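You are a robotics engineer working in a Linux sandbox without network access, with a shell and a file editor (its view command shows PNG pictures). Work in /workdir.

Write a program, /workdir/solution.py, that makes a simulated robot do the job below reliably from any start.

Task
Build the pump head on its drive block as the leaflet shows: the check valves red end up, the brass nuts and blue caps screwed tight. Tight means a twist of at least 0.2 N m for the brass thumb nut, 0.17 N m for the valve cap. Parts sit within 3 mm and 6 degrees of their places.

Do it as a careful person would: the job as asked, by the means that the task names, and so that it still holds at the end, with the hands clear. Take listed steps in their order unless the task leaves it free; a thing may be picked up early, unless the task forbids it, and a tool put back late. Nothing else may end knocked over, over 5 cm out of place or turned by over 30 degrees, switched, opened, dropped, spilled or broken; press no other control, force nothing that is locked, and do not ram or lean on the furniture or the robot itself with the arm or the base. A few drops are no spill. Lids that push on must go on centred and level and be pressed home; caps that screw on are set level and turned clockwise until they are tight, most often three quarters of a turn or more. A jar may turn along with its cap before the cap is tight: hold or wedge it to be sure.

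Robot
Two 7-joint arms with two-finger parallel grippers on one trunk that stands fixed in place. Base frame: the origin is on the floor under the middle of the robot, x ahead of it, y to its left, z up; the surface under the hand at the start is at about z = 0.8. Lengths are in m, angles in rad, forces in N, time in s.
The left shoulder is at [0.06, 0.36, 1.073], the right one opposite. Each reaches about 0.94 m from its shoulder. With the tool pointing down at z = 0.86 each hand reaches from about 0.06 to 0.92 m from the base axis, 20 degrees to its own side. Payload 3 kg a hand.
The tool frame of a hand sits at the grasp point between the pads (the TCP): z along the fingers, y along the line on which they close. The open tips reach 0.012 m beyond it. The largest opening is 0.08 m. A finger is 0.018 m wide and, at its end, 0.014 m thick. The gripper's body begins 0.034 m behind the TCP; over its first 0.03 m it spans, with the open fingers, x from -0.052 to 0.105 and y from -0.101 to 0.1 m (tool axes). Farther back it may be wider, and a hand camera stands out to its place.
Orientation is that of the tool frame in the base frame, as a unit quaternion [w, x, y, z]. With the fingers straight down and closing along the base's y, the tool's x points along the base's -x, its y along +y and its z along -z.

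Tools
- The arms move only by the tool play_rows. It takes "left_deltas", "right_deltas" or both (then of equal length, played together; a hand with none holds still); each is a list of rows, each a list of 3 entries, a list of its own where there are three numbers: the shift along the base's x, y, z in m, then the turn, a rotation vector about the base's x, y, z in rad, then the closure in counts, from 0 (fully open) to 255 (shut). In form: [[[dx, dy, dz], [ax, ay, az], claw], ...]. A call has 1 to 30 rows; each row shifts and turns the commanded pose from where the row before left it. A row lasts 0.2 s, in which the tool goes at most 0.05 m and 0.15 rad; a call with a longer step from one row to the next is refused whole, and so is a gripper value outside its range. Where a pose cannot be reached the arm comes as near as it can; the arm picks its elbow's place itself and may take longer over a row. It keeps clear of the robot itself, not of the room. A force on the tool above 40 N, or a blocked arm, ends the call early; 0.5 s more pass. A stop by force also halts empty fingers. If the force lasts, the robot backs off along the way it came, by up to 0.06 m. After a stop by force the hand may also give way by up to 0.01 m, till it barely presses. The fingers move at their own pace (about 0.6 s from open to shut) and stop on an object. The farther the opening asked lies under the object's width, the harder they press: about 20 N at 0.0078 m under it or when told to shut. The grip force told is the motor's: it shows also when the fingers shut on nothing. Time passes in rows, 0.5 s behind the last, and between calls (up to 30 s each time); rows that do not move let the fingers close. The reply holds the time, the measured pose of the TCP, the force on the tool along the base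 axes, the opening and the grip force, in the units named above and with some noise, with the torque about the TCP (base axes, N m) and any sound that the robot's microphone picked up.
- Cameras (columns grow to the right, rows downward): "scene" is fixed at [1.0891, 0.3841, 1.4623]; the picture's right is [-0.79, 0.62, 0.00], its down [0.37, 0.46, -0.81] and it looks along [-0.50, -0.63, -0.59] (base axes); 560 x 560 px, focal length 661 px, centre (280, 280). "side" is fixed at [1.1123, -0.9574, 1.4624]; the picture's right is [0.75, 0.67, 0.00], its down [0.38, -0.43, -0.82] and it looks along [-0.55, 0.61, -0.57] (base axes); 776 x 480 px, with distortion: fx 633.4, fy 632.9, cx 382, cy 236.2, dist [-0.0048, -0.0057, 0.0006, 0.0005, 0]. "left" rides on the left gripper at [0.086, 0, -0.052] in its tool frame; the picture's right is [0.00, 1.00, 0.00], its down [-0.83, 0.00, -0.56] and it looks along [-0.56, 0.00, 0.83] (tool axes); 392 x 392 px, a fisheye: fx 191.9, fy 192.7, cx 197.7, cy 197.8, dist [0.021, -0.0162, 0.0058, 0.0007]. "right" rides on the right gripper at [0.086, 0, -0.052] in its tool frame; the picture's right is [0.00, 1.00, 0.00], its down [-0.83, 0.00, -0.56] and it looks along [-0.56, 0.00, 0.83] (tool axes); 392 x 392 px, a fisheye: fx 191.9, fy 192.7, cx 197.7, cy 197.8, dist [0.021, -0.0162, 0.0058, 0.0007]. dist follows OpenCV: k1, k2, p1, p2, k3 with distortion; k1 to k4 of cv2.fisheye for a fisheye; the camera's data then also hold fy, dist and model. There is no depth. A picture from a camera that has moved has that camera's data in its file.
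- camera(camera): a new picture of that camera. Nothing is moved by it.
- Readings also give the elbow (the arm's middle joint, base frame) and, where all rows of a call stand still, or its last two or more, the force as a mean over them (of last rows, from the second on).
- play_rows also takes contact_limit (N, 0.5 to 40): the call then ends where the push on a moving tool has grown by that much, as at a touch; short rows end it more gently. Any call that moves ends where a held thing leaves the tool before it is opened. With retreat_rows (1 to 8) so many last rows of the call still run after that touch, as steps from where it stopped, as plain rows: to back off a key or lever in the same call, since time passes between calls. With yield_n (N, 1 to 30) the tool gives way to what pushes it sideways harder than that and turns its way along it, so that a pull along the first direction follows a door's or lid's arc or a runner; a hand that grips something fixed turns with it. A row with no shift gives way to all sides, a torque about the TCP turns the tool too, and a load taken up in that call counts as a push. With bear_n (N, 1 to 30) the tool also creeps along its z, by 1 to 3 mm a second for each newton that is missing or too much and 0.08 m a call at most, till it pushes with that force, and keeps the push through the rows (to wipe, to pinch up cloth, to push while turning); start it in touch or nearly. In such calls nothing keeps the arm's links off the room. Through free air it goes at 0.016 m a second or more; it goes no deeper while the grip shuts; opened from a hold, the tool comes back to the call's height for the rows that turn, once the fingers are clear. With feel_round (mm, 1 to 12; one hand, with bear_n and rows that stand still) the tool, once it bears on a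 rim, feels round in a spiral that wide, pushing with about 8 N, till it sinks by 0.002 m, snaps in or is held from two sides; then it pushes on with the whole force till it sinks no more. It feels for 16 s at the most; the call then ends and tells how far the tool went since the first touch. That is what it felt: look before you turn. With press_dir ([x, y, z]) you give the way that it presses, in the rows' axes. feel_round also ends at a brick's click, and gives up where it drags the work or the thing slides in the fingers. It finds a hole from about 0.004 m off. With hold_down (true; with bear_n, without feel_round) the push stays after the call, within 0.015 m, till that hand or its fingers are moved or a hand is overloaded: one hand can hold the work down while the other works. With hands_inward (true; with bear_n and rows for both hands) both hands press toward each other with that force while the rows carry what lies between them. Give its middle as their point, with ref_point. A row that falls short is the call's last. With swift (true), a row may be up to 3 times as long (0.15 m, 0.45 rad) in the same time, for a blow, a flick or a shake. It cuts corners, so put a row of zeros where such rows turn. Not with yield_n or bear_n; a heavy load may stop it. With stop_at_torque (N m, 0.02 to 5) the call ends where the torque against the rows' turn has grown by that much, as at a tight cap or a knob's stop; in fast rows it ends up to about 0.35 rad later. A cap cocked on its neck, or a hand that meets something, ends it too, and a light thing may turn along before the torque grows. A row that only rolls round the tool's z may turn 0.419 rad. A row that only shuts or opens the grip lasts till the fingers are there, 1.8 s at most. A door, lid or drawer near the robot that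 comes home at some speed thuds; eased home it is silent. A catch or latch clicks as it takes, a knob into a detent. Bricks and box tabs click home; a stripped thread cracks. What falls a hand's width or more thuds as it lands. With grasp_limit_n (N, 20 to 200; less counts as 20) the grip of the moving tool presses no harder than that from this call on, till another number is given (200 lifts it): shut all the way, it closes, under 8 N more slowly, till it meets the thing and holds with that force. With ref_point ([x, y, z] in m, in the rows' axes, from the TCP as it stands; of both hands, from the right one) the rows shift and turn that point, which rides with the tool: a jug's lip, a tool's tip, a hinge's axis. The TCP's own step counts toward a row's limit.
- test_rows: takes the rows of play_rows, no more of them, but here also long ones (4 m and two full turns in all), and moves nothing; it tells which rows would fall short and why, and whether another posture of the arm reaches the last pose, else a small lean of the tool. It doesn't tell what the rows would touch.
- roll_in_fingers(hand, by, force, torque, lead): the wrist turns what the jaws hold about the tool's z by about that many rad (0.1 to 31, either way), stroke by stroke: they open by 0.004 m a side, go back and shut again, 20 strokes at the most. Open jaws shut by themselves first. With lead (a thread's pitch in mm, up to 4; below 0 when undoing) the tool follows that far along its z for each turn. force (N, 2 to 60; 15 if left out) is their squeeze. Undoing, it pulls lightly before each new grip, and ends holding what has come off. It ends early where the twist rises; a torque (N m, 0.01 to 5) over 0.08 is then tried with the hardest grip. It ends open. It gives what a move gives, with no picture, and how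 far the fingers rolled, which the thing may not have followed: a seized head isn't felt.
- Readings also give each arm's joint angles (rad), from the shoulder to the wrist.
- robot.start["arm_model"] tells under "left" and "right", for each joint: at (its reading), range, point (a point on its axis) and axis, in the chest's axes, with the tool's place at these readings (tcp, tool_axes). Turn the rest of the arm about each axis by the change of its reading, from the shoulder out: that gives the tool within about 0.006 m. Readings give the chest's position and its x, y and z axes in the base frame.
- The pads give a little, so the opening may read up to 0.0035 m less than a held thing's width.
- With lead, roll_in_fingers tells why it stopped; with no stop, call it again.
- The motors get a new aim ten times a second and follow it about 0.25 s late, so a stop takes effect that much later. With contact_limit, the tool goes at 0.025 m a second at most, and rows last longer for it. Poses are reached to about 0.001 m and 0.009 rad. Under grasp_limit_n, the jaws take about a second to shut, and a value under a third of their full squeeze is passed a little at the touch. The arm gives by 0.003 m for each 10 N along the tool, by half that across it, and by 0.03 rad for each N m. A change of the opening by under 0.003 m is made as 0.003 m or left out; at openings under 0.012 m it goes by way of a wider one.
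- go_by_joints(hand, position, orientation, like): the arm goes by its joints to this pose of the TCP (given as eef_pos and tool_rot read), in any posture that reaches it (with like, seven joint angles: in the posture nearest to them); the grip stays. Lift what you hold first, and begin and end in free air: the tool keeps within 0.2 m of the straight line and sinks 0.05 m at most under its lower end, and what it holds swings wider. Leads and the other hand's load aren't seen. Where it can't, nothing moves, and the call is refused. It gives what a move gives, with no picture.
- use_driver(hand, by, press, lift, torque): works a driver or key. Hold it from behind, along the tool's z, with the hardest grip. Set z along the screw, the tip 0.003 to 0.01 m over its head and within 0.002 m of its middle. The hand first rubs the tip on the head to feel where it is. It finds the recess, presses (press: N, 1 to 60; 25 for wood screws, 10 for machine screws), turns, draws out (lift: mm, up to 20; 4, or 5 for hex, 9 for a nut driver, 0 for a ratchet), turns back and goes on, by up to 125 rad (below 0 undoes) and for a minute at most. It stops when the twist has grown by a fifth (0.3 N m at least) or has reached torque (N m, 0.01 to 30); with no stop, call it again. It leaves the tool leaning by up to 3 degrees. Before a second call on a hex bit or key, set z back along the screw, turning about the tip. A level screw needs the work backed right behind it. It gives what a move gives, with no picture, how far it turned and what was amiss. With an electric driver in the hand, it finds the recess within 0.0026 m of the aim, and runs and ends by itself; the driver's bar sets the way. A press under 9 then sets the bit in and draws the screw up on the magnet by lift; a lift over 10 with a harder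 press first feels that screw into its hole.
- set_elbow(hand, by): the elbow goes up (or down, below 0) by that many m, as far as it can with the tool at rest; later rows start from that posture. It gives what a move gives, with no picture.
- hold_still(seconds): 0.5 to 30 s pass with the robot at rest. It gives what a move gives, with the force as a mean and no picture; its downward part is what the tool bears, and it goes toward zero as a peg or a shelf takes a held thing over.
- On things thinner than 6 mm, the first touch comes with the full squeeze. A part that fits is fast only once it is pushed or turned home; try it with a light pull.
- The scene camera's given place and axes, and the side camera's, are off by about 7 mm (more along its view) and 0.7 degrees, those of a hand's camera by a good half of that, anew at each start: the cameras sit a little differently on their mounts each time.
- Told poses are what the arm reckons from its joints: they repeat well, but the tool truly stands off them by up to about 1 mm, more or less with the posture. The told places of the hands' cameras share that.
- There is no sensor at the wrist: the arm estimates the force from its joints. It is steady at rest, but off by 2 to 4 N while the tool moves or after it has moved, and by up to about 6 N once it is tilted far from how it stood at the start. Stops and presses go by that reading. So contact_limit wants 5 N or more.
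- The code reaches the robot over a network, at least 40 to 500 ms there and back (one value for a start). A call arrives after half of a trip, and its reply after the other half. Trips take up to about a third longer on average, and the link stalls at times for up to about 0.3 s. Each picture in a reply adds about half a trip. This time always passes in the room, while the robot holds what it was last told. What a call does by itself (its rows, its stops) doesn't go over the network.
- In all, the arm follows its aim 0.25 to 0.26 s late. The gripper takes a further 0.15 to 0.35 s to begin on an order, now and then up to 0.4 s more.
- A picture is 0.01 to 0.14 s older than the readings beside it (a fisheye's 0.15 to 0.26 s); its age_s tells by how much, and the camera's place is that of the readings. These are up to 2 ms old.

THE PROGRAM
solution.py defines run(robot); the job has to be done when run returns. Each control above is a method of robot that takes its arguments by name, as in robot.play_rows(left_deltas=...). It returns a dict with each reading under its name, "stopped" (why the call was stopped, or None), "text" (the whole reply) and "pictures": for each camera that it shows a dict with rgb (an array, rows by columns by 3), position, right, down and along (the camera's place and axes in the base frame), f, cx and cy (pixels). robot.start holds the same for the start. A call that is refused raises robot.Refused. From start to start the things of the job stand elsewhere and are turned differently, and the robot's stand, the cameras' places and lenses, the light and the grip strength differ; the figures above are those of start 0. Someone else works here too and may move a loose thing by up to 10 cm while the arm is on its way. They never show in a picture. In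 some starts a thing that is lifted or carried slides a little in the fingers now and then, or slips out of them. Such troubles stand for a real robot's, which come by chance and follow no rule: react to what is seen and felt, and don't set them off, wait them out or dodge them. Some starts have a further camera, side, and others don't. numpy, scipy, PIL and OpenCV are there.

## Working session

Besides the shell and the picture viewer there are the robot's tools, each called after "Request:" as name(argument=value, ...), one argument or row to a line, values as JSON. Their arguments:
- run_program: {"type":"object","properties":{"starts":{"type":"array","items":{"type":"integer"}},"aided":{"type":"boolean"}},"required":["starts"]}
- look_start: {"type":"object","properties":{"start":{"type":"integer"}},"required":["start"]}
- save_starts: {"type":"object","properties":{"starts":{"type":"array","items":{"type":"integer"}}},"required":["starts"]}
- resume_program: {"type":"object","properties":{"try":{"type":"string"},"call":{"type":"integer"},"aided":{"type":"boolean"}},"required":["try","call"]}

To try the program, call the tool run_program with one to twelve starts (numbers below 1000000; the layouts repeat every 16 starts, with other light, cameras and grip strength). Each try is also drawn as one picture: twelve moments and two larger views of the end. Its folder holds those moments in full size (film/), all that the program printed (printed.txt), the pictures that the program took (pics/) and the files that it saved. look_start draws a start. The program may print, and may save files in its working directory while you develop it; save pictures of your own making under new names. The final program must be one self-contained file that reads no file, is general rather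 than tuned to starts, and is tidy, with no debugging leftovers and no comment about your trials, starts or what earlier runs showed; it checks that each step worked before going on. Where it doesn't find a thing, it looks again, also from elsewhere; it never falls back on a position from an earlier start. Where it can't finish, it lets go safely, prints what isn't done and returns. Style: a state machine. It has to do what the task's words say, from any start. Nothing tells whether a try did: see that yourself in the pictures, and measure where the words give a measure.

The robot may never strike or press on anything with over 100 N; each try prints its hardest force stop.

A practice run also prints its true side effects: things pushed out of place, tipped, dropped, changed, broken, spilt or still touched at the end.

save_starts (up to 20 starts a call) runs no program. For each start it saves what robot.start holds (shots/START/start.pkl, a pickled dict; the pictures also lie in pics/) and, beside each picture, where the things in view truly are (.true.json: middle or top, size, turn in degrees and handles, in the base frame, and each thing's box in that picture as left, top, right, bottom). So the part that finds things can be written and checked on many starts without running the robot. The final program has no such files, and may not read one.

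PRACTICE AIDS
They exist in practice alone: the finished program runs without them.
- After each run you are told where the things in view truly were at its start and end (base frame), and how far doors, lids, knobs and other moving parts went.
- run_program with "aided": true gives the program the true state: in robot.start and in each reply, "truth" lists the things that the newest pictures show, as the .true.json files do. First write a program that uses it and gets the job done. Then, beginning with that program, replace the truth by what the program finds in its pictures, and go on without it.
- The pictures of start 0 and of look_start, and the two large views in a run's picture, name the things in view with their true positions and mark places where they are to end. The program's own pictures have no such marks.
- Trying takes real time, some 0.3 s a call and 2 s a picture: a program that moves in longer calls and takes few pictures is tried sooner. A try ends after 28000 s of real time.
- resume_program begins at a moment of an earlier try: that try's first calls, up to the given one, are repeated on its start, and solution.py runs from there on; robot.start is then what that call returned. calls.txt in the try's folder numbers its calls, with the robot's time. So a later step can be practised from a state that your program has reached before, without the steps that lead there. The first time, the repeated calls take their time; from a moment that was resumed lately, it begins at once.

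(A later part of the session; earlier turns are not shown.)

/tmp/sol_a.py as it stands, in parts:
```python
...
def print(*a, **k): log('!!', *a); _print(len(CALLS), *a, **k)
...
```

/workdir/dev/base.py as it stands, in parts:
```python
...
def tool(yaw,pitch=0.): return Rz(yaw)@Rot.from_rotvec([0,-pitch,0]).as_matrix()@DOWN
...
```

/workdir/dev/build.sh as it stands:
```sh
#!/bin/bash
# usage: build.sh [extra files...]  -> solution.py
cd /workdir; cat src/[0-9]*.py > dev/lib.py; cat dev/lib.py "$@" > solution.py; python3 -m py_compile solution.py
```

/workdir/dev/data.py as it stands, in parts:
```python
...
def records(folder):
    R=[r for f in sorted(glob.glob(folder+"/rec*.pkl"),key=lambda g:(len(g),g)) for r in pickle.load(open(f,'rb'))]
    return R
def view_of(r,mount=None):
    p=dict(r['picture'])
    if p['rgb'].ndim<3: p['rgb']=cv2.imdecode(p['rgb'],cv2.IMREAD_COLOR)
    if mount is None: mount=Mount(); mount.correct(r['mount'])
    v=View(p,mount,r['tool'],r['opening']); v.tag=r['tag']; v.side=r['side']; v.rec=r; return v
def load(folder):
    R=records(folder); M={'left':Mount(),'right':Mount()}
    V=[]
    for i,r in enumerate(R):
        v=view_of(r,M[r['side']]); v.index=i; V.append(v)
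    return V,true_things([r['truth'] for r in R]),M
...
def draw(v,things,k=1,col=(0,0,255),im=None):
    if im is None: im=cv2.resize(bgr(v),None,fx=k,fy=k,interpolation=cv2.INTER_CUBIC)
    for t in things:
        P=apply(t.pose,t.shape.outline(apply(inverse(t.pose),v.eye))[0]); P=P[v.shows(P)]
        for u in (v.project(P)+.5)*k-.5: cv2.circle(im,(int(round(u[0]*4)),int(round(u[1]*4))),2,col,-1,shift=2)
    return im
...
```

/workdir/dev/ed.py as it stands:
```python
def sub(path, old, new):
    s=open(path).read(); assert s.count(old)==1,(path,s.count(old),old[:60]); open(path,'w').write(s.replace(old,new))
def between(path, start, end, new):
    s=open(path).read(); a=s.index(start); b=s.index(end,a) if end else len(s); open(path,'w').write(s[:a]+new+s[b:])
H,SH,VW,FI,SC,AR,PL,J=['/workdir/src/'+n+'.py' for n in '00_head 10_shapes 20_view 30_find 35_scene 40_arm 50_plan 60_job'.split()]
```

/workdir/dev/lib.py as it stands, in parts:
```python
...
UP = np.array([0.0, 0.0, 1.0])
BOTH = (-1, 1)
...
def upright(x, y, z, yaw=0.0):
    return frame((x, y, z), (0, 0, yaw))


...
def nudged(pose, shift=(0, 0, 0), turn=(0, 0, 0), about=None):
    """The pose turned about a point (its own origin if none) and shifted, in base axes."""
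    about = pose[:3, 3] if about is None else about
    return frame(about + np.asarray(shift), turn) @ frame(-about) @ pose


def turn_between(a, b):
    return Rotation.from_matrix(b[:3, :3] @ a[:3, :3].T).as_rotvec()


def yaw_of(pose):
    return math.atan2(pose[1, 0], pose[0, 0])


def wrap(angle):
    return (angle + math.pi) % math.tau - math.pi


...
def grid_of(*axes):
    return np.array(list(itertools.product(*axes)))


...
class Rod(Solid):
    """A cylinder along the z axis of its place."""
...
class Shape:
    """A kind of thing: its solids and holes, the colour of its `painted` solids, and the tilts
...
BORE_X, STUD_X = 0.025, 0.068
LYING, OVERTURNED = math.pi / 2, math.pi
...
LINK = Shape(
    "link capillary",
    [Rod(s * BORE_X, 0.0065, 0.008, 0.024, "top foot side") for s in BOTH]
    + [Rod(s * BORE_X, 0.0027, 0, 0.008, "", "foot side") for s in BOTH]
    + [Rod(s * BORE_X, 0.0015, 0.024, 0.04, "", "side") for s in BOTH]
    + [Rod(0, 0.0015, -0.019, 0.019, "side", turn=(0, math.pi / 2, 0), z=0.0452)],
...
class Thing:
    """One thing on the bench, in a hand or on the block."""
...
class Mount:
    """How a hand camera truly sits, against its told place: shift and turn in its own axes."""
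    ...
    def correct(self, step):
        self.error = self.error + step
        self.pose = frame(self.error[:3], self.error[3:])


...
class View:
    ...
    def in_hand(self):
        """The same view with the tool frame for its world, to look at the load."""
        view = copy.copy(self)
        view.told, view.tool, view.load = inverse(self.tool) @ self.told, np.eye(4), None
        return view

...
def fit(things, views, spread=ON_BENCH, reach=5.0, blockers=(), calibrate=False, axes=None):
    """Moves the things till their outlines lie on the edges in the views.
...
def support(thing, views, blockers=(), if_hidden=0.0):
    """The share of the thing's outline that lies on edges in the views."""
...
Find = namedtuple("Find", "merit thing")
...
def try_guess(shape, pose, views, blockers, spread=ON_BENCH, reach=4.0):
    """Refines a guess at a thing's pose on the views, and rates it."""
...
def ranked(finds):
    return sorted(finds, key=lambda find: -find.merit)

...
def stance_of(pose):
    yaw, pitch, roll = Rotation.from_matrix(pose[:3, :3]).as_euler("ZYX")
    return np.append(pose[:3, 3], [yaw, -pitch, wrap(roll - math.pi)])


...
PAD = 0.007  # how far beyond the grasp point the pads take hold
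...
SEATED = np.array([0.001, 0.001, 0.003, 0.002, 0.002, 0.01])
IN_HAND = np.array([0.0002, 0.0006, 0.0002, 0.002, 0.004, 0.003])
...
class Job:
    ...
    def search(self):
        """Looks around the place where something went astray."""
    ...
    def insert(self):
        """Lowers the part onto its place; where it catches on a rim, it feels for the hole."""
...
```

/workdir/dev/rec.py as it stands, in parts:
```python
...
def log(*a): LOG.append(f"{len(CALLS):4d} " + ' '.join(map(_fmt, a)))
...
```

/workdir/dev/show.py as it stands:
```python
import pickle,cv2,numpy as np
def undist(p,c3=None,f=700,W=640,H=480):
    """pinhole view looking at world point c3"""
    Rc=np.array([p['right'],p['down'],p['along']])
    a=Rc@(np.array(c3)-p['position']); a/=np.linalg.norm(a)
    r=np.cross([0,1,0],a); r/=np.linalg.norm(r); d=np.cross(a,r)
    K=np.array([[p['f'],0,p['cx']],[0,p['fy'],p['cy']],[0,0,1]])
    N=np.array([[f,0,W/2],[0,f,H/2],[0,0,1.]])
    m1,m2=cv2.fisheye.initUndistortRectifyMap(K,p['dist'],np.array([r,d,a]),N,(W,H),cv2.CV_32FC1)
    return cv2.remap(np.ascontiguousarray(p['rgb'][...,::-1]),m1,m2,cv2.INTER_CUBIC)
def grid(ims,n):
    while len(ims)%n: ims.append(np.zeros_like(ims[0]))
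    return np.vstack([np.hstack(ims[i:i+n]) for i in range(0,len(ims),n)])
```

```bash
cd /workdir; cat > dev/y2.py <<'EOF'
import sys,os; sys.path.insert(0,'/workdir/dev')
from data import *
H=pickle.load(open('/tmp/held.pkl','rb'))
L=[h for h in H if h['r']['held'][0]=='link capillary']
pickle.dump(L,open('/tmp/heldlink.pkl','wb'))
EOF
cat > dev/y3.py <<'EOF'
import sys,os; sys.path.insert(0,'/workdir/dev')
from data import *
L=pickle.load(open('/tmp/heldlink.pkl','rb'))
def vw(h):
    m=Mount(); m.correct(h['r']['mount']); m.told=h['told']; m.count=1000
    return view_of(h['r'],m)
TURNED=np.array([0.0003,0.0006,0.002,0.002,0.05,0.05])
for h in L:
    r=h['r']; hold=r['held'][1]; v=vw(h); views=[v.in_hand()]
    if abs(stance_of(r['tool'])[4])>.25 or r['opening']<.05 or not h['T']: continue
    bel=v.tool@hold; t=h['T'][0]; ty=math.degrees(wrap(math.radians(t['yaw'])-yaw_of(bel)))
    ty=(ty+90)%180-90
    kept=Thing(LINK,hold); fit([kept],views,IN_HAND,reach=3); sk=support(kept,views)
    finds=[]
    for by,tw in grid_of((0,.003),(-.1,0,.1)):
        th=Thing(LINK,nudged(hold,by*UP,(0,0,tw),PAD*UP)); fit([th],views,TURNED,4); finds.append(Find(support(th,views),th))
    m,b=ranked(finds)[0]
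    tb=turn_between(hold,b.pose); ey=math.degrees(wrap(yaw_of(v.tool@b.pose)-yaw_of(bel)))
    print(h['run'],h['i'],r['tag'],f'true {ty:5.1f} tilt {t["tilt"]} est {ey:5.1f} swing {math.degrees(tb[1]):5.1f} kept {sk:.2f} free {m:.2f}',((b.middle-Thing(LINK,hold).middle)*1e3).round(1),r['opening'])
EOF
export OMP_NUM_THREADS=1; timeout 550 python dev/y2.py; timeout 550 python dev/y3.py
```

```text
028_start40 509 pick true  -0.2 tilt 0 est   0.1 swing  -1.7 kept 0.64 free 0.69 [ 0.3  0.1 -2.3] 0.0619
028_start40 514 pick true   0.2 tilt 0 est  -0.2 swing  -1.3 kept 0.59 free 0.62 [ 0.1 -0.2 -0.5] 0.0619
028_start42 378 pick true   0.0 tilt 0 est   0.0 swing  -2.5 kept 0.57 free 0.59 [-0.  -0.  -0.9] 0.0618
028_start43 489 pick true   0.3 tilt 0 est   0.4 swing  -6.3 kept 0.53 free 0.55 [ 0.3 -0.  -0.5] 0.0621
028_start45 335 pick true  -0.0 tilt 0 est  -0.2 swing  -1.5 kept 0.65 free 0.65 [ 0.2 -0.1 -0.8] 0.0617
028_start45 340 pick true  -0.9 tilt 0 est  -0.9 swing  -4.6 kept 0.63 free 0.63 [ 0.2 -0.3 -1. ] 0.0617
028_start45 354 pick true  -0.5 tilt 90 est   0.4 swing   0.4 kept 0.59 free 0.59 [-0.  -0.3 -0.3] 0.0614
028_start46 360 pick true  -0.2 tilt 0 est  -0.4 swing  -3.5 kept 0.60 free 0.63 [ 0.  -0.  -0.4] 0.0621
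029_start50 222 pick true  -0.2 tilt 0 est  -0.0 swing  -6.6 kept 0.59 free 0.63 [ 0.3  0.1 -0.4] 0.062
029_start50 223 carry true   0.1 tilt 0 est  -0.1 swing  -5.7 kept 0.63 free 0.72 [-0.1  0.  -0.3] 0.062
029_start50 224 carry true   0.1 tilt 0 est  -0.3 swing  -5.6 kept 0.64 free 0.72 [-0.1  0.1 -0.3] 0.062
029_start50 225 carry true   0.1 tilt 0 est  -0.3 swing  -5.4 kept 0.63 free 0.71 [-0.3  0.1 -0.3] 0.062
029_start50 226 insert true   0.3 tilt 0 est  -0.0 swing  -5.4 kept 0.66 free 0.73 [-0.2  0.  -0.3] 0.062
029_start51 255 pick true  -0.7 tilt 0 est  -0.8 swing  -4.3 kept 0.56 free 0.62 [ 0.3  0.1 -0.1] 0.0617
029_start51 256 carry true  -0.7 tilt 0 est  -0.8 swing  -2.1 kept 0.60 free 0.65 [ 0.1 -0.1 -0.2] 0.0617
029_start51 257 carry true  -0.7 tilt 0 est  -0.7 swing  -1.7 kept 0.57 free 0.60 [ 0.2 -0.1 -0.3] 0.0617
029_start51 258 carry true  -0.7 tilt 0 est  -0.7 swing  -2.2 kept 0.58 free 0.64 [ 0.1 -0.1 -0.1] 0.0617
029_start51 259 insert true  -0.8 tilt 0 est  -0.8 swing  -2.0 kept 0.56 free 0.62 [ 0.1 -0.1 -0.2] 0.0617
029_start56 225 pick true  -0.2 tilt 0 est  -0.4 swing  -1.4 kept 0.65 free 0.66 [ 0.  -0.1 -0.6] 0.062
029_start56 230 pick true  -0.8 tilt 0 est   0.0 swing  -1.5 kept 0.69 free 0.71 [ 0.  -0.2 -0.7] 0.062
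029_start56 231 carry true  -0.5 tilt 0 est  -0.1 swing  -1.3 kept 0.67 free 0.68 [ 0.1  0.  -0.8] 0.062
029_start56 232 carry true  -0.5 tilt 0 est  -0.1 swing  -1.2 kept 0.65 free 0.65 [ 0.1 -0.1 -0.8] 0.062
029_start56 233 carry true  -0.5 tilt 0 est   0.0 swing  -1.0 kept 0.64 free 0.64 [ 0.1 -0.  -0.8] 0.062
029_start56 234 insert true  -0.1 tilt 0 est  -0.1 swing  -0.9 kept 0.62 free 0.62 [ 0.1 -0.1 -0.8] 0.062
029_start57 227 pick true   0.7 tilt 0 est   0.4 swing  -6.4 kept 0.51 free 0.53 [0.2 0.7 0.2] 0.0619
029_start57 228 carry true  -0.1 tilt 0 est   0.4 swing  -5.5 kept 0.60 free 0.60 [ 0.3 -0.1 -0.1] 0.0619
029_start57 229 carry true  -0.1 tilt 0 est   0.8 swing  -4.8 kept 0.54 free 0.59 [ 0.2 -0.2  0.1] 0.0619
029_start57 230 carry true  -0.1 tilt 0 est   0.2 swing  -5.1 kept 0.57 free 0.60 [ 0.3 -0.1  0. ] 0.0619
029_start57 231 insert true  -0.1 tilt 0 est   0.3 swing  -4.6 kept 0.57 free 0.59 [ 0.1 -0.1  0.1] 0.0619
029_start58 201 pick true  -0.4 tilt 0 est  -0.3 swing  -3.4 kept 0.66 free 0.70 [-0.3 -0.1 -0.6] 0.0617
029_start58 206 pick true  -0.0 tilt 0 est   0.1 swing  -1.4 kept 0.72 free 0.72 [ 0.1 -0.3 -1. ] 0.0617
029_start58 207 carry true  -0.4 tilt 1 est   0.2 swing  -1.4 kept 0.66 free 0.68 [ 0.1  0.1 -1. ] 0.0617
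029_start58 208 carry true  -0.4 tilt 1 est   0.3 swing  -1.4 kept 0.67 free 0.66 [ 0.2  0.1 -1. ] 0.0617
029_start58 209 carry true  -0.4 tilt 1 est   0.3 swing  -1.2 kept 0.65 free 0.62 [ 0.1  0.  -1. ] 0.0617
029_start58 210 insert true   0.1 tilt 1 est   0.2 swing  -1.7 kept 0.68 free 0.69 [ 0.2  0.1 -1. ] 0.0617
029_start59 212 pick true  -0.5 tilt 0 est  -0.1 swing  -1.2 kept 0.73 free 0.73 [-0.3  0.3 -1.1] 0.0619
029_start59 213 carry true  -0.2 tilt 0 est   0.0 swing  -0.9 kept 0.65 free 0.65 [-0.3  0.1 -1.1] 0.0619
029_start59 214 carry true  -0.3 tilt 0 est  -0.0 swing  -1.0 kept 0.61 free 0.62 [-0.2  0.  -1.2] 0.0619
029_start59 215 carry true  -0.2 tilt 0 est  -0.1 swing  -0.6 kept 0.66 free 0.66 [-0.3  0.  -1.1] 0.0619
029_start59 216 insert true   0.3 tilt 0 est  -0.1 swing  -0.7 kept 0.63 free 0.65 [-0.3 -0.  -1.1] 0.0619
029_start60 241 pick true   0.1 tilt 0 est  -0.2 swing  -5.0 kept 0.63 free 0.62 [ 0.1  0.  -0.5] 0.0619
029_start60 242 carry true  -5.5 tilt 0 est  -4.9 swing  -5.2 kept 0.54 free 0.66 [ 0.2 -0.1 -0.1] 0.0613
029_start60 243 carry true  -5.5 tilt 0 est  -5.1 swing  -4.9 kept 0.51 free 0.69 [ 0.1 -0.1 -0.1] 0.0613
029_start60 244 carry true  -5.0 tilt 0 est  -5.0 swing  -5.1 kept 0.51 free 0.67 [ 0.2 -0.1 -0.2] 0.0613
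029_start60 245 insert true  -5.5 tilt 0 est  -5.5 swing  -1.7 kept 0.50 free 0.65 [ 0.2 -0.  -0.6] 0.0613
029_start61 211 pick true   0.0 tilt 0 est  -0.7 swing  -5.5 kept 0.59 free 0.60 [ 0.3 -0.2  0.2] 0.0617
029_start61 244 pick true  -0.6 tilt 90 est   0.2 swing   1.1 kept 0.65 free 0.66 [ 0.6  0.2 -0.4] 0.0615
029_start61 262 pick true   0.2 tilt 1 est  -0.3 swing  -1.1 kept 0.73 free 0.73 [-0.1  0.2 -1.1] 0.0617
029_start61 263 carry true  -0.3 tilt 1 est  -0.8 swing  -3.9 kept 0.56 free 0.54 [-0.1  0.  -0.8] 0.0617
029_start61 264 carry true  -0.2 tilt 1 est  -0.4 swing  -1.1 kept 0.62 free 0.62 [-0.1 -0.  -1.2] 0.0617
029_start61 265 carry true  -0.2 tilt 1 est   0.0 swing  -6.6 kept 0.59 free 0.60 [ 0.2 -0.1 -0.7] 0.0617
029_start61 266 insert true  -0.4 tilt 1 est  -0.7 swing  -1.7 kept 0.58 free 0.61 [-0.1  0.  -1.2] 0.0617
029_start62 234 pick true   0.2 tilt 0 est  -0.6 swing  -1.6 kept 0.65 free 0.66 [-0.1  0.2 -1.4] 0.0618
029_start62 235 carry true   0.4 tilt 0 est  -0.5 swing  -5.2 kept 0.64 free 0.67 [-0.1  0.1 -1. ] 0.0618
029_start62 236 carry true   0.4 tilt 0 est  -0.6 swing  -4.8 kept 0.68 free 0.70 [-0.2  0.1 -0.9] 0.0618
029_start62 237 carry true   0.4 tilt 0 est  -0.4 swing  -3.3 kept 0.70 free 0.71 [-0.2  0.1 -1.1] 0.0618
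029_start62 238 insert true  -0.5 tilt 0 est  -0.3 swing  -2.0 kept 0.69 free 0.70 [-0.1  0.1 -1.3] 0.0618
029_start63 271 pick true  -0.3 tilt 0 est  -0.2 swing  -1.8 kept 0.56 free 0.56 [ 0.1  0.1 -0.6] 0.0617
029_start63 272 carry true   0.1 tilt 0 est   0.1 swing  -2.1 kept 0.58 free 0.59 [ 0.  -0.  -0.6] 0.0617
029_start63 273 carry true   0.2 tilt 0 est  -0.2 swing  -2.2 kept 0.58 free 0.60 [ 0.   0.  -0.5] 0.0617
029_start63 274 carry true   0.2 tilt 0 est  -0.0 swing  -1.9 kept 0.62 free 0.64 [-0.2 -0.  -0.4] 0.0617
029_start63 275 insert true  -0.2 tilt 0 est  -0.1 swing  -0.6 kept 0.57 free 0.57 [-0.1 -0.  -0.6] 0.0617
033_start64 201 pick true  -0.3 tilt 0 est   0.1 swing  -2.2 kept 0.66 free 0.67 [-0.3 -0.1 -0.8] 0.062
033_start64 202 carry true  -0.1 tilt 0 est   0.2 swing  -2.6 kept 0.59 free 0.60 [-0.4 -0.  -0.7] 0.062
033_start64 203 carry true  -0.1 tilt 0 est   0.1 swing  -2.6 kept 0.59 free 0.60 [-0.4 -0.  -0.7] 0.062
033_start64 204 carry true  -0.1 tilt 0 est  -0.1 swing  -5.4 kept 0.60 free 0.61 [-0.3  0.  -0.5] 0.062
033_start64 205 insert true  -0.3 tilt 0 est   0.2 swing  -2.3 kept 0.58 free 0.58 [-0.4 -0.  -0.7] 0.062
033_start65 230 pick true   0.6 tilt 0 est  -0.2 swing  -1.7 kept 0.62 free 0.62 [0. 0. 0.] 0.0619
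033_start65 231 carry true   0.5 tilt 0 est  -0.4 swing  -1.6 kept 0.67 free 0.68 [0. 0. 0.] 0.0619
033_start65 232 carry true   0.6 tilt 0 est  -0.3 swing  -1.5 kept 0.67 free 0.68 [ 0.1 -0.  -0. ] 0.0619
033_start65 233 carry true   0.6 tilt 0 est  -0.4 swing  -1.6 kept 0.69 free 0.71 [0. 0. 0.] 0.0619
033_start65 234 insert true   0.5 tilt 0 est  -0.4 swing  -1.8 kept 0.68 free 0.71 [ 0.1  0.  -0. ] 0.0619
033_start66 210 pick true  -0.1 tilt 0 est  -0.1 swing  -1.8 kept 0.65 free 0.65 [-0.4  0.3 -0.6] 0.0619
033_start66 211 carry true  -0.1 tilt 0 est   0.3 swing  -2.0 kept 0.60 free 0.63 [-0.3 -0.1 -0.7] 0.0619
033_start66 212 carry true  -0.1 tilt 0 est   0.2 swing  -1.9 kept 0.61 free 0.61 [-0.4 -0.  -0.6] 0.0619
033_start66 213 carry true  -0.1 tilt 0 est   0.2 swing  -2.0 kept 0.59 free 0.60 [-0.4 -0.  -0.6] 0.0619
033_start66 214 insert true   0.2 tilt 0 est   0.1 swing  -2.3 kept 0.60 free 0.62 [-0.4 -0.  -0.6] 0.0619
033_start67 295 pick true  -0.2 tilt 0 est  -0.2 swing  -3.8 kept 0.56 free 0.60 [-0.1  0.1 -0.4] 0.062
033_start67 296 carry true   0.2 tilt 0 est  -0.2 swing  -1.1 kept 0.69 free 0.69 [-0.3  0.  -0.5] 0.062
033_start67 297 carry true   0.2 tilt 0 est  -0.2 swing  -1.1 kept 0.65 free 0.66 [-0.3 -0.  -0.5] 0.062
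033_start67 298 carry true  -6.8 tilt 0 est  -7.0 swing  -0.9 kept 0.36 free 0.63 [-0.2  0.   0.7] 0.0617
033_start67 299 insert true  -7.2 tilt 0 est  -6.9 swing  -0.9 kept 0.33 free 0.58 [-0.2 -0.   0.7] 0.0617
033_start67 338 pick true   4.5 tilt 0 est   4.4 swing  -1.3 kept 0.36 free 0.59 [0.2 0.1 0.1] 0.0614
033_start67 339 carry true   4.5 tilt 0 est   4.7 swing  -0.6 kept 0.53 free 0.70 [ 0.2 -0.4  0. ] 0.0614
033_start67 340 carry true   4.6 tilt 0 est   4.7 swing  -0.3 kept 0.48 free 0.69 [ 0.1 -0.5  0.1] 0.0614
033_start67 341 carry true   4.6 tilt 0 est   4.7 swing  -0.7 kept 0.50 free 0.69 [ 0.1 -0.4  0.1] 0.0614
033_start67 342 insert true   4.8 tilt 0 est   4.5 swing  -0.6 kept 0.51 free 0.70 [ 0.2 -0.5  0.1] 0.0614
033_start68 227 pick true   0.3 tilt 0 est  -0.3 swing  -1.7 kept 0.62 free 0.64 [ 0.2 -0.  -0.8] 0.0617
033_start68 228 carry true  -0.2 tilt 0 est  -0.3 swing  -2.0 kept 0.71 free 0.72 [ 0.2 -0.  -0.7] 0.0617
033_start68 229 carry true  -0.2 tilt 0 est  -0.3 swing  -1.8 kept 0.69 free 0.70 [ 0.2 -0.  -0.7] 0.0617
033_start68 230 carry true  -0.2 tilt 0 est  -0.2 swing  -2.0 kept 0.69 free 0.71 [ 0.2 -0.  -0.7] 0.0617
033_start68 231 insert true  -0.0 tilt 0 est  -0.2 swing  -1.7 kept 0.71 free 0.72 [ 0.2 -0.  -0.7] 0.0617
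033_start69 258 pick true  -0.4 tilt 0 est  -0.2 swing   6.5 kept 0.62 free 0.62 [-0.4  0.5 -1.2] 0.0619
033_start69 259 carry true  -0.2 tilt 0 est  -0.1 swing  -1.7 kept 0.74 free 0.73 [-0.1  0.1 -0.5] 0.0619
033_start69 260 carry true  -0.2 tilt 0 est  -0.1 swing  -1.8 kept 0.70 free 0.70 [ 0.   0.1 -0.5] 0.0619
033_start69 261 carry true  -0.2 tilt 0 est  -0.1 swing  -2.0 kept 0.74 free 0.74 [ 0.1  0.1 -0.6] 0.0619
033_start69 262 insert true  -0.3 tilt 1 est  -0.1 swing  -2.0 kept 0.71 free 0.71 [-0.   0.1 -0.5] 0.0619
033_start70 216 pick true  -0.0 tilt 0 est  -0.2 swing  -1.4 kept 0.60 free 0.62 [-0.2 -0.3 -1. ] 0.0617
033_start70 217 carry true   0.1 tilt 0 est  -0.3 swing  -1.4 kept 0.63 free 0.63 [-0.2  0.  -0.9] 0.0617
033_start70 218 carry true  -0.4 tilt 0 est  -0.2 swing  -1.7 kept 0.62 free 0.62 [-0.2  0.1 -1. ] 0.0617
033_start70 219 carry true  -0.4 tilt 0 est  -0.2 swing  -1.6 kept 0.58 free 0.58 [-0.1  0.1 -0.9] 0.0617
033_start70 220 insert true  -0.3 tilt 0 est  -0.1 swing  -1.4 kept 0.61 free 0.62 [-0.2  0.1 -0.9] 0.0617
033_start71 207 pick true  -0.2 tilt 0 est  -0.4 swing  -0.5 kept 0.73 free 0.73 [ 0.1  0.4 -0.4] 0.0616
033_start71 208 carry true  -0.2 tilt 0 est  -0.3 swing  -0.5 kept 0.69 free 0.69 [ 0.1  0.  -0.4] 0.0616
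033_start71 209 carry true  -0.2 tilt 0 est  -0.3 swing  -0.2 kept 0.66 free 0.67 [ 0.2  0.1 -0.5] 0.0616
033_start71 210 carry true  -0.2 tilt 0 est  -0.5 swing  -0.2 kept 0.68 free 0.67 [ 0.1  0.  -0.4] 0.0616
033_start71 211 insert true   0.3 tilt 0 est  -0.3 swing  -0.4 kept 0.69 free 0.69 [ 0.2  0.  -0.5] 0.0616
033_start72 219 pick true  -0.4 tilt 0 est  -0.9 swing  -1.7 kept 0.61 free 0.61 [ 0.3  0.1 -1. ] 0.0619
033_start72 224 pick true  -0.4 tilt 0 est  -0.3 swing  -1.7 kept 0.66 free 0.67 [ 0.  -0.2 -0.7] 0.0619
033_start72 225 carry true   0.1 tilt 0 est  -0.4 swing  -1.0 kept 0.68 free 0.69 [ 0.   0.  -0.8] 0.0619
033_start72 226 carry true   0.1 tilt 0 est  -0.3 swing  -1.1 kept 0.69 free 0.70 [ 0.   0.  -0.8] 0.0619
033_start72 227 carry true   0.1 tilt 0 est  -0.4 swing  -1.2 kept 0.68 free 0.69 [ 0.   0.  -0.8] 0.0619
033_start72 228 insert true   0.0 tilt 0 est  -0.4 swing  -1.1 kept 0.65 free 0.66 [ 0.1  0.  -0.8] 0.0619
033_start73 265 pick true   0.3 tilt 0 est  -0.2 swing  -1.1 kept 0.68 free 0.69 [ 0.2  0.4 -0.8] 0.0616
033_start73 266 carry true   0.4 tilt 0 est  -0.0 swing  -0.0 kept 0.69 free 0.68 [ 0.2  0.  -1. ] 0.0616
033_start73 267 carry true   0.4 tilt 0 est  -0.1 swing   0.2 kept 0.67 free 0.67 [ 0.1  0.  -1. ] 0.0616
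033_start73 268 carry true   0.4 tilt 0 est  -0.2 swing   0.1 kept 0.69 free 0.68 [ 0.2  0.  -1. ] 0.0616
033_start73 269 insert true  -0.4 tilt 0 est  -0.2 swing   0.0 kept 0.70 free 0.69 [ 0.2  0.1 -1. ] 0.0616
033_start76 236 pick true  -0.4 tilt 0 est  -0.7 swing   5.1 kept 0.60 free 0.59 [-0.5  0.1 -0.7] 0.0616
033_start76 237 carry true  -0.3 tilt 0 est  -0.7 swing  -1.2 kept 0.64 free 0.65 [ 0.   0.  -0.3] 0.0616
033_start76 238 carry true  -0.4 tilt 0 est  -0.7 swing  -1.3 kept 0.66 free 0.66 [ 0.  -0.  -0.3] 0.0616
033_start76 239 carry true  -0.3 tilt 0 est  -0.6 swing  -1.8 kept 0.66 free 0.65 [ 0.   0.  -0.3] 0.0616
033_start76 240 insert true  -0.5 tilt 0 est  -0.5 swing  -2.2 kept 0.70 free 0.65 [ 0.   0.  -0.2] 0.0616
033_start79 225 pick true   0.1 tilt 0 est   0.0 swing  -0.9 kept 0.65 free 0.67 [-0.2  0.2 -0.8] 0.0621
033_start79 226 carry true   0.1 tilt 0 est   0.4 swing  -1.0 kept 0.66 free 0.66 [-0.2 -0.  -0.8] 0.0621
033_start79 227 carry true   0.1 tilt 0 est   0.4 swing  -1.1 kept 0.65 free 0.65 [-0.3 -0.1 -0.8] 0.0621
033_start79 228 carry true   0.1 tilt 0 est   0.3 swing  -1.1 kept 0.66 free 0.66 [-0.2 -0.  -0.8] 0.0621
033_start79 229 insert true   0.1 tilt 0 est   0.4 swing  -1.1 kept 0.65 free 0.67 [-0.2  0.  -0.7] 0.0621
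```

```bash
cd /workdir; cat > dev/y4.py <<'EOF'
import sys,os; sys.path.insert(0,'/workdir/dev')
from data import *
L=pickle.load(open('/tmp/heldlink.pkl','rb'))
def vw(h):
    m=Mount(); m.correct(h['r']['mount']); m.told=h['told']; m.count=1000
    return view_of(h['r'],m)
ims=[]
for run,i in (('029_start50',224),('033_start71',209),('033_start69',260)):
    h=[h for h in L if h['run']==run and h['i']==i][0]; v=vw(h).in_hand(); t=Thing(LINK,h['r']['held'][1])
    k=9; a=draw(v,[t],k)[225*k:325*k,125*k:200*k]; b=draw(v,[],k)[225*k:325*k,200*k:275*k]
    ims.append(np.hstack([a,b])[::1])
cv2.imwrite('/workdir/v/a.png',cv2.resize(np.vstack(ims[:2]),None,fx=.8,fy=.8,interpolation=cv2.INTER_AREA))
EOF
export OMP_NUM_THREADS=1; timeout 550 python dev/y4.py
```

```text
(no output)
```

View /workdir/v/a.png

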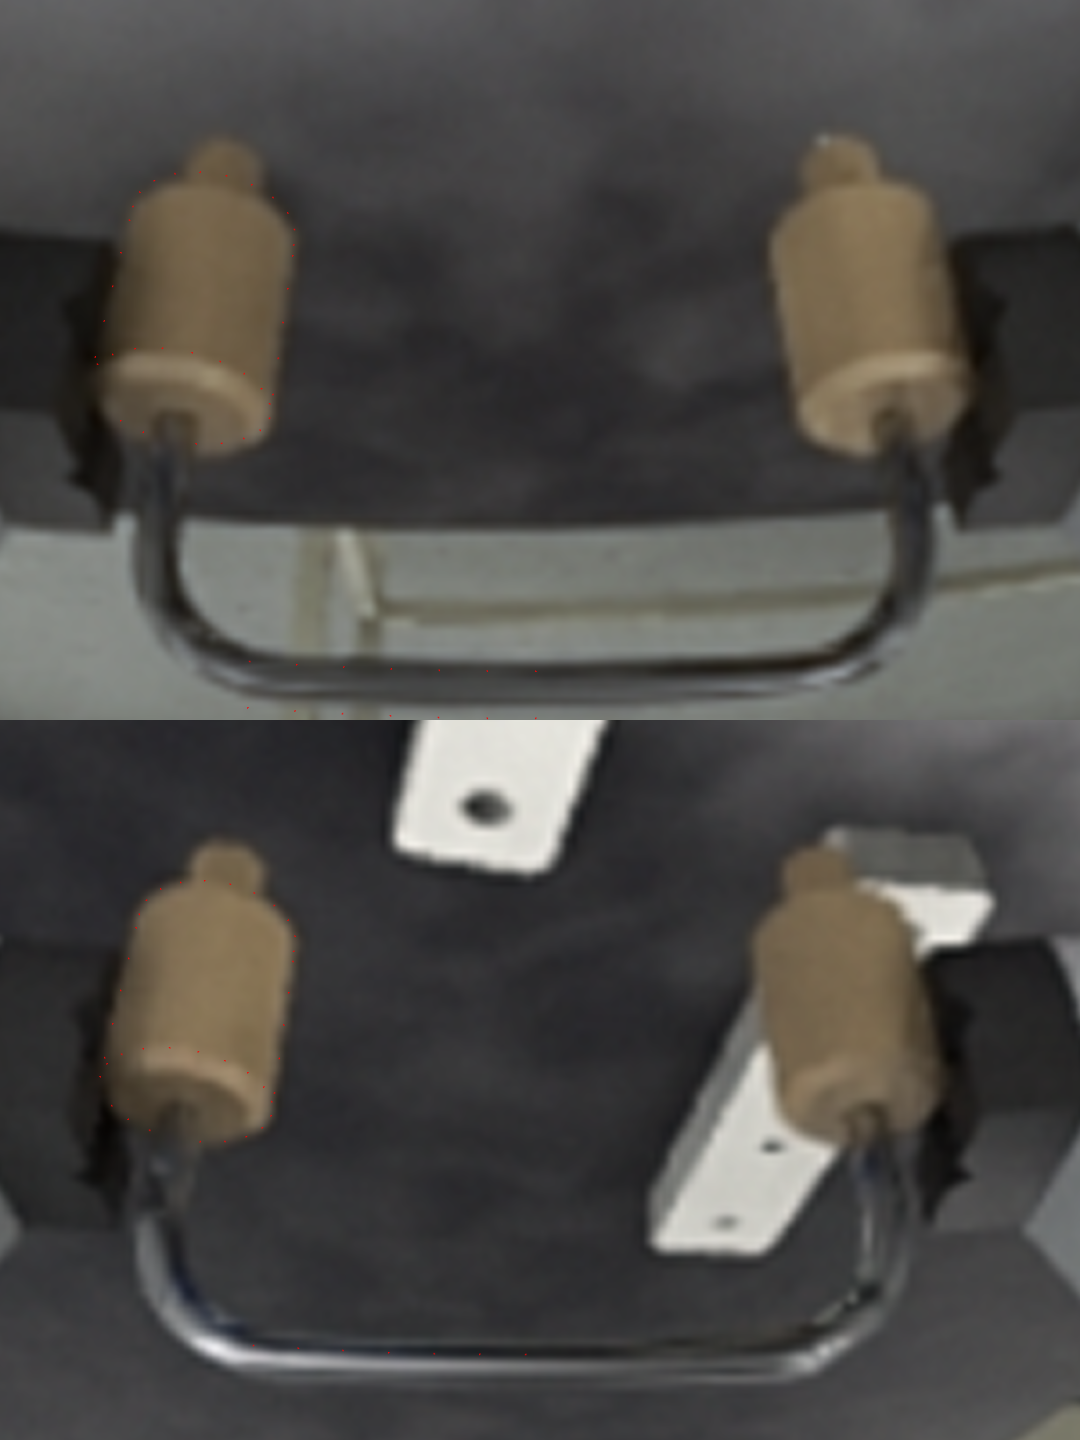

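```bash
cd /workdir; cat > dev/y5.py <<'EOF'
import sys,os; sys.path.insert(0,'/workdir/dev')
from data import *
L=pickle.load(open('/tmp/heldlink.pkl','rb'))
def vw(h):
    m=Mount(); m.correct(h['r']['mount']); m.told=h['told']; m.count=1000
    return view_of(h['r'],m)
S=[(vw(h).in_hand(),h['r']['held'][1]) for h in L if h['r']['opening']>.05 and h['r']['tag']=='carry' and h['run'] not in('033_start67','029_start60')][::2]
print(len(S),L[0]['T'])
def mk(r,z0,z1,fr,f0,tz,tr,half,up):
    return Shape("link capillary",
    [Rod(s * BORE_X, r, z0, z1, "top foot side") for s in BOTH]
    + [Rod(s * BORE_X, fr, f0, z0, "", "foot side") for s in BOTH]
    + [Rod(s * BORE_X, tr, z1, up, "", "side") for s in BOTH]
    + [Rod(0, tr, -half, half, "side", turn=(0, math.pi / 2, 0), z=tz)], colour="tan", painted=[0, 1], tilts=(LYING,))
def score(p):
    sh=mk(*p); out=[]
    for v,hold in S:
        t=Thing(sh,hold); out.append(support(t,[v]))
    return np.mean(out)
p=[.0065,.008,.024,.0027,0,.0452,.0015,.019,.04]; names='r z0 z1 fr f0 tz tr half up'.split()
print(score(p))
for rnd in range(2):
  for k in range(7):
    ds=np.arange(-6,7)*(.0004 if names[k] in('z0','z1','f0','tz') else .0001)
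    sc=[score(p[:k]+[p[k]+d]+p[k+1:]) for d in ds]
    p[k]+=ds[np.argmax(sc)]; print(names[k],round(p[k],4),np.round(sc,2))
EOF
export OMP_NUM_THREADS=1; timeout 570 python dev/y5.py
```

```text
30 []
0.5410003545896639
r 0.0063 [0.51 0.53 0.55 0.55 0.55 0.55 0.54 0.52 0.5  0.48 0.45 0.42 0.39]
z0 0.0088 [0.45 0.44 0.45 0.47 0.5  0.52 0.55 0.58 0.58 0.58 0.56 0.53 0.5 ]
z1 0.0244 [0.43 0.43 0.45 0.47 0.5  0.54 0.58 0.6  0.59 0.56 0.54 0.51 0.48]
fr 0.0021 [0.6 0.6 0.6 0.6 0.6 0.6 0.6 0.6 0.6 0.6 0.6 0.6 0.6]
f0 -0.0024 [0.6 0.6 0.6 0.6 0.6 0.6 0.6 0.6 0.6 0.6 0.6 0.6 0.6]
tz 0.046 [0.55 0.55 0.56 0.59 0.61 0.61 0.6  0.6  0.61 0.61 0.6  0.6  0.6 ]
tr 0.0016 [0.59 0.6  0.6  0.6  0.6  0.61 0.61 0.61 0.61 0.61 0.61 0.61 0.61]
r 0.0065 [0.46 0.5  0.54 0.57 0.59 0.61 0.61 0.62 0.62 0.61 0.6  0.58 0.56]
z0 0.0092 [0.48 0.49 0.52 0.55 0.57 0.6  0.62 0.62 0.61 0.59 0.56 0.53 0.51]
z1 0.0244 [0.44 0.44 0.47 0.5  0.55 0.6  0.62 0.61 0.57 0.52 0.5  0.48 0.47]
fr 0.0015 [0.62 0.62 0.62 0.62 0.62 0.62 0.62 0.62 0.62 0.62 0.62 0.62 0.62]
f0 -0.0048 [0.62 0.62 0.62 0.62 0.62 0.62 0.62 0.62 0.62 0.62 0.62 0.62 0.62]
tz 0.046 [0.56 0.58 0.61 0.61 0.6  0.61 0.62 0.61 0.6  0.61 0.61 0.6  0.59]
tr 0.0016 [0.6  0.6  0.61 0.61 0.61 0.62 0.62 0.62 0.62 0.62 0.62 0.62 0.62]
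```

```bash
cd /workdir; python - <<'EOF'
import sys; sys.path.insert(0,'dev')
from ed import *
sub(SH,'''[Rod(s * BORE_X, 0.0065, 0.008, 0.024, "top foot side") for s in BOTH]
    + [Rod(s * BORE_X, 0.0027, 0, 0.008, "", "foot side") for s in BOTH]''','''[Rod(s * BORE_X, 0.0065, 0.0088, 0.0243, "top foot side") for s in BOTH]
    + [Rod(s * BORE_X, 0.0027, 0, 0.0088, "", "foot side") for s in BOTH]''')
sub(SH,'[Rod(s * BORE_X, 0.0015, 0.024, 0.04, "", "side")','[Rod(s * BORE_X, 0.0015, 0.0243, 0.04, "", "side")')
EOF
dev/build.sh dev/rec.py
cat > dev/y6.py <<'EOF'
"""inspect replay for the link"""
import sys,os,re; sys.path.insert(0,'/workdir/dev')
from data import *
for d in sorted(glob.glob('/workdir/runs/0[23]*/log.txt')):
    run=d.split('/')[-2]
    if run[:3]<'029': continue
    lines=open(d).read().splitlines(); R=None; cur=None
    for l in lines:
        if 'INSPECT' in l: cur=l if 'link cap' in l else None
        if cur and ' seated ' in l:
            R=R or records(d[:-8]); idx=[int(x) for x in re.findall(r'#(\d+)',l)]
            m=re.search(r'@\[(.*?)\]/(\S+)',cur); p=[float(x) for x in m[1].split()]; yaw=math.radians(float(m[2]))
            V=[view_of(R[i]) for i in idx]; seat=upright(p[0],p[1],.922,yaw); out=[]
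            for tw in(0,-.13,.13):
                f=ranked(try_guess(LINK,nudged(seat,by*UP,tw*UP),V,[],SEATED,5.0) for by in(0,.0025,.005))[0]
                out.append(f'{f.merit:.2f} {((f.thing.pose-seat)[:3,3]*1e3).round(1)} {math.degrees(turn_between(seat,f.thing.pose)[2]):.0f}')
            print(run,l.split()[2][:4],*out,l[l.find('yaw'):],sep=' | ')
EOF
export OMP_NUM_THREADS=1; timeout 570 python dev/y6.py
```

```text
029_start50 | 0.71 | 0.73 [-0.2  0.3  0. ] -0 | 0.74 [-0.2  0.2  0. ] -0 | 0.73 [-0.2  0.3  0. ] 0 | yaw-91 tilt0>
029_start50 | 0.73 | 0.75 [ 0.2  0.2 -0.2] 0 | 0.74 [ 0.2  0.1 -0.2] -0 | 0.75 [ 0.2  0.2 -0.2] 0 | yaw-91 tilt0>
029_start51 | 0.72 | 0.74 [-0.1 -0.1 -0.6] -0 | 0.74 [-0.1 -0.1 -0.6] -0 | 0.73 [-0.1 -0.1 -0.6] 0 | yaw107 tilt0>
029_start51 | 0.71 | 0.73 [-0.1 -0.1 -0.4] -0 | 0.73 [-0.1 -0.2 -0.4] -0 | 0.73 [-0.2 -0.1 -0.4] 0 | yaw108 tilt0>
029_start56 | 0.75 | 0.77 [-0.5  0.  -0.3] -0 | 0.77 [-0.5  0.1 -0.3] -0 | 0.77 [-0.5  0.  -0.4] 0 | yaw52 tilt0>
029_start56 | 0.73 | 0.76 [0.  0.3 0.1] 0 | 0.75 [0.  0.3 0. ] -0 | 0.76 [0.  0.3 0.1] 0 | yaw52 tilt0>
029_start57 | 0.74 | 0.75 [0.4 0.1 0.1] 0 | 0.75 [0.4 0.  0.1] -0 | 0.74 [0.4 0.1 0.1] 0 | yaw-117 tilt0>
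029_start57 | 0.73 | 0.74 [ 0.4 -0.1  0. ] -0 | 0.74 [ 0.4 -0.1 -0. ] -0 | 0.74 [ 0.5 -0.1  0. ] 0 | yaw-117 tilt0>
029_start58 | 0.75 | 0.77 [-0.1 -0.1 -0.1] -0 | 0.77 [-0.1 -0.1 -0.1] -0 | 0.77 [-0.1 -0.1 -0. ] 0 | yaw-4 tilt0>
029_start58 | 0.73 | 0.76 [ 0. -0.  0.] 0 | 0.76 [ 0. -0.  0.] -0 | 0.76 [-0.  0. -0.] 0 | yaw-4 tilt0>
029_start59 | 0.73 | 0.74 [-0.5  0.2  0.3] 0 | 0.74 [-0.5  0.2  0.3] -0 | 0.74 [-0.5  0.2  0.3] 0 | yaw4 tilt0>
029_start59 | 0.73 | 0.74 [-0.1 -0.   0.2] 0 | 0.74 [-0.  -0.   0.2] -0 | 0.74 [-0.1 -0.   0.2] 0 | yaw4 tilt0>
029_start60 | 0.75 | 0.77 [0.2 0.2 0.1] -0 | 0.77 [0.2 0.2 0.1] -0 | 0.77 [0.2 0.2 0.1] 0 | yaw114 tilt0>
029_start60 | 0.75 | 0.76 [0.  0.3 0. ] -0 | 0.76 [0.  0.3 0.1] -0 | 0.76 [-0.   0.4  0. ] 0 | yaw114 tilt0>
029_start61 | 0.72 | 0.74 [ 0.3 -0.  -0.3] 0 | 0.74 [ 0.3 -0.  -0.2] -0 | 0.74 [ 0.3  0.  -0.2] 0 | yaw141 tilt0>
029_start61 | 0.72 | 0.73 [ 0.1  0.2 -0. ] 0 | 0.73 [ 0.1  0.2 -0. ] -0 | 0.73 [ 0.1  0.2 -0. ] 1 | yaw141 tilt0>
029_start62 | 0.74 | 0.74 [ 0.  -0.1  0.2] -0 | 0.74 [ 0.  -0.1  0.2] -1 | 0.74 [ 0.  -0.1  0.2] 0 | yaw-76 tilt0>
029_start62 | 0.76 | 0.77 [0.  0.2 0.3] -0 | 0.76 [0.  0.2 0.4] -0 | 0.76 [0.  0.2 0.3] 0 | yaw-76 tilt0>
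029_start63 | 0.69 | 0.72 [ 0.2  0.6 -0.5] -0 | 0.71 [ 0.2  0.6 -0.6] -1 | 0.72 [ 0.2  0.6 -0.4] -0 | yaw153 tilt0>
029_start63 | 0.70 | 0.73 [-0.   0.5 -0.7] 0 | 0.72 [-0.   0.5 -0.8] -0 | 0.74 [-0.1  0.5 -0.7] 0 | yaw153 tilt0>
033_start64 | 0.67 | 0.69 [ 0.8 -0.  -0.1] 0 | 0.70 [ 0.8 -0.  -0.1] -0 | 0.69 [ 0.8  0.  -0.1] 1 | yaw93 tilt0>
033_start64 | 0.69 | 0.71 [ 0.7 -0.1 -0. ] 0 | 0.71 [ 0.7 -0.1 -0. ] -0 | 0.71 [ 0.7 -0.  -0. ] 0 | yaw93 tilt0>
033_start65 | 0.73 | 0.75 [-0.1  0.1 -0.6] 0 | 0.76 [-0.1  0.1 -0.6] -0 | 0.75 [-0.1  0.2 -0.6] 0 | yaw113 tilt0>
033_start65 | 0.73 | 0.75 [-0.1  0.1 -0.5] 0 | 0.75 [-0.1  0.1 -0.5] -0 | 0.75 [-0.1  0.2 -0.5] 0 | yaw113 tilt0>
033_start66 | 0.71 | 0.73 [ 0.1  0.4 -0.2] -0 | 0.73 [ 0.1  0.4 -0.3] -0 | 0.72 [ 0.1  0.4 -0.2] 0 | yaw-91 tilt0>
033_start66 | 0.71 | 0.73 [ 0.   0.7 -0.1] -0 | 0.72 [ 0.   0.7 -0.1] -0 | 0.72 [ 0.   0.8 -0.2] 0 | yaw-91 tilt0>
033_start67 | 0.00 | 0.08 [-0.7  0.1  5.6] 0 | 0.00 [-1.1  0.8  2.2] -8 | 0.08 [ 0.  -0.5  7.7] 8 | yaw56 tilt90>
033_start67 | 0.46 | 0.47 [ 0.3 -1.9  0.7] 2 | 0.32 [ 0.3 -0.4  3.3] -5 | 0.54 [-1.6 -2.3  4.4] 6 | yaw115 tilt8>
033_start67 | 0.09 | 0.09 [-1.1  0.3  5. ] -1 | 0.10 [-0.9  1.6  7.6] -7 | 0.09 [-0.6 -0.3  7.9] 7 | yaw-164 tilt90>
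033_start68 | 0.78 | 0.79 [ 0.  -0.1 -0.1] 0 | 0.79 [ 0.  -0.1 -0.1] -0 | 0.79 [ 0.1 -0.1 -0.2] 0 | yaw-92 tilt0>
033_start68 | 0.77 | 0.79 [-0.1  0.2  0.1] -0 | 0.79 [-0.1  0.1  0.1] -0 | 0.79 [-0.1  0.2  0.2] 0 | yaw-92 tilt0>
033_start69 | 0.78 | 0.79 [ 0.2  0.2 -0.1] 0 | 0.79 [ 0.2  0.2 -0.1] -0 | 0.79 [ 0.2  0.2 -0.1] 0 | yaw-91 tilt0>
033_start69 | 0.76 | 0.78 [-0.   0.2  0.1] 0 | 0.78 [0.  0.2 0.1] -0 | 0.77 [0.  0.2 0.1] 1 | yaw-91 tilt0>
033_start70 | 0.71 | 0.73 [ 0.9  0.  -0.2] 0 | 0.72 [ 0.9 -0.  -0.3] -0 | 0.72 [ 0.9  0.1 -0.3] 0 | yaw-90 tilt0>
033_start70 | 0.69 | 0.72 [ 0.7  0.5 -0.4] 0 | 0.72 [ 0.7  0.5 -0.4] -0 | 0.71 [ 0.7  0.6 -0.4] 0 | yaw-91 tilt0>
033_start71 | 0.74 | 0.76 [ 0.   0.  -0.2] 0 | 0.76 [ 0.1  0.  -0.2] -0 | 0.75 [ 0.   0.  -0.2] 0 | yaw13 tilt0>
033_start71 | 0.75 | 0.77 [-0.1  0.3 -0.2] 0 | 0.76 [-0.1  0.3 -0.2] -0 | 0.76 [-0.1  0.3 -0.3] 0 | yaw13 tilt0>
033_start72 | 0.72 | 0.74 [-0.2 -0.4 -0.6] -0 | 0.74 [-0.2 -0.4 -0.6] -0 | 0.74 [-0.2 -0.5 -0.5] 0 | yaw52 tilt0>
033_start72 | 0.70 | 0.73 [-0.3  0.  -0.4] 0 | 0.73 [-0.2  0.1 -0.5] -0 | 0.73 [-0.3  0.  -0.5] 0 | yaw52 tilt0>
033_start73 | 0.74 | 0.76 [-0.2 -0.5 -0.4] -0 | 0.75 [-0.2 -0.5 -0.3] -1 | 0.76 [-0.2 -0.4 -0.4] 0 | yaw-117 tilt0>
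033_start73 | 0.75 | 0.76 [ 0.1 -0.  -0.1] 0 | 0.76 [ 0.1 -0.  -0.2] -0 | 0.76 [ 0.1  0.  -0.1] 0 | yaw-117 tilt0>
033_start76 | 0.74 | 0.77 [-0.2  0.7 -0.5] 0 | 0.76 [-0.2  0.7 -0.5] -0 | 0.76 [-0.2  0.7 -0.6] 0 | yaw115 tilt0>
033_start76 | 0.74 | 0.76 [-0.4 -0.4 -0.4] 0 | 0.76 [-0.4 -0.4 -0.3] -0 | 0.76 [-0.5 -0.4 -0.4] 0 | yaw115 tilt0>
033_start79 | 0.73 | 0.75 [ 0.2  0.3 -0.5] -0 | 0.75 [ 0.2  0.3 -0.6] -1 | 0.75 [ 0.2  0.3 -0.5] -0 | yaw153 tilt0>
033_start79 | 0.73 | 0.76 [-0.  -0.7 -0.4] -0 | 0.74 [-0.  -0.7 -0.5] -1 | 0.75 [-0.1 -0.7 -0.4] -0 | yaw153 tilt0>
033_start79 | 0.74 | 0.76 [ 0.5 -0.1 -0.5] -0 | 0.76 [ 0.5 -0.1 -0.6] -1 | 0.76 [ 0.5 -0.1 -0.5] -0 | yaw153 tilt0>
```

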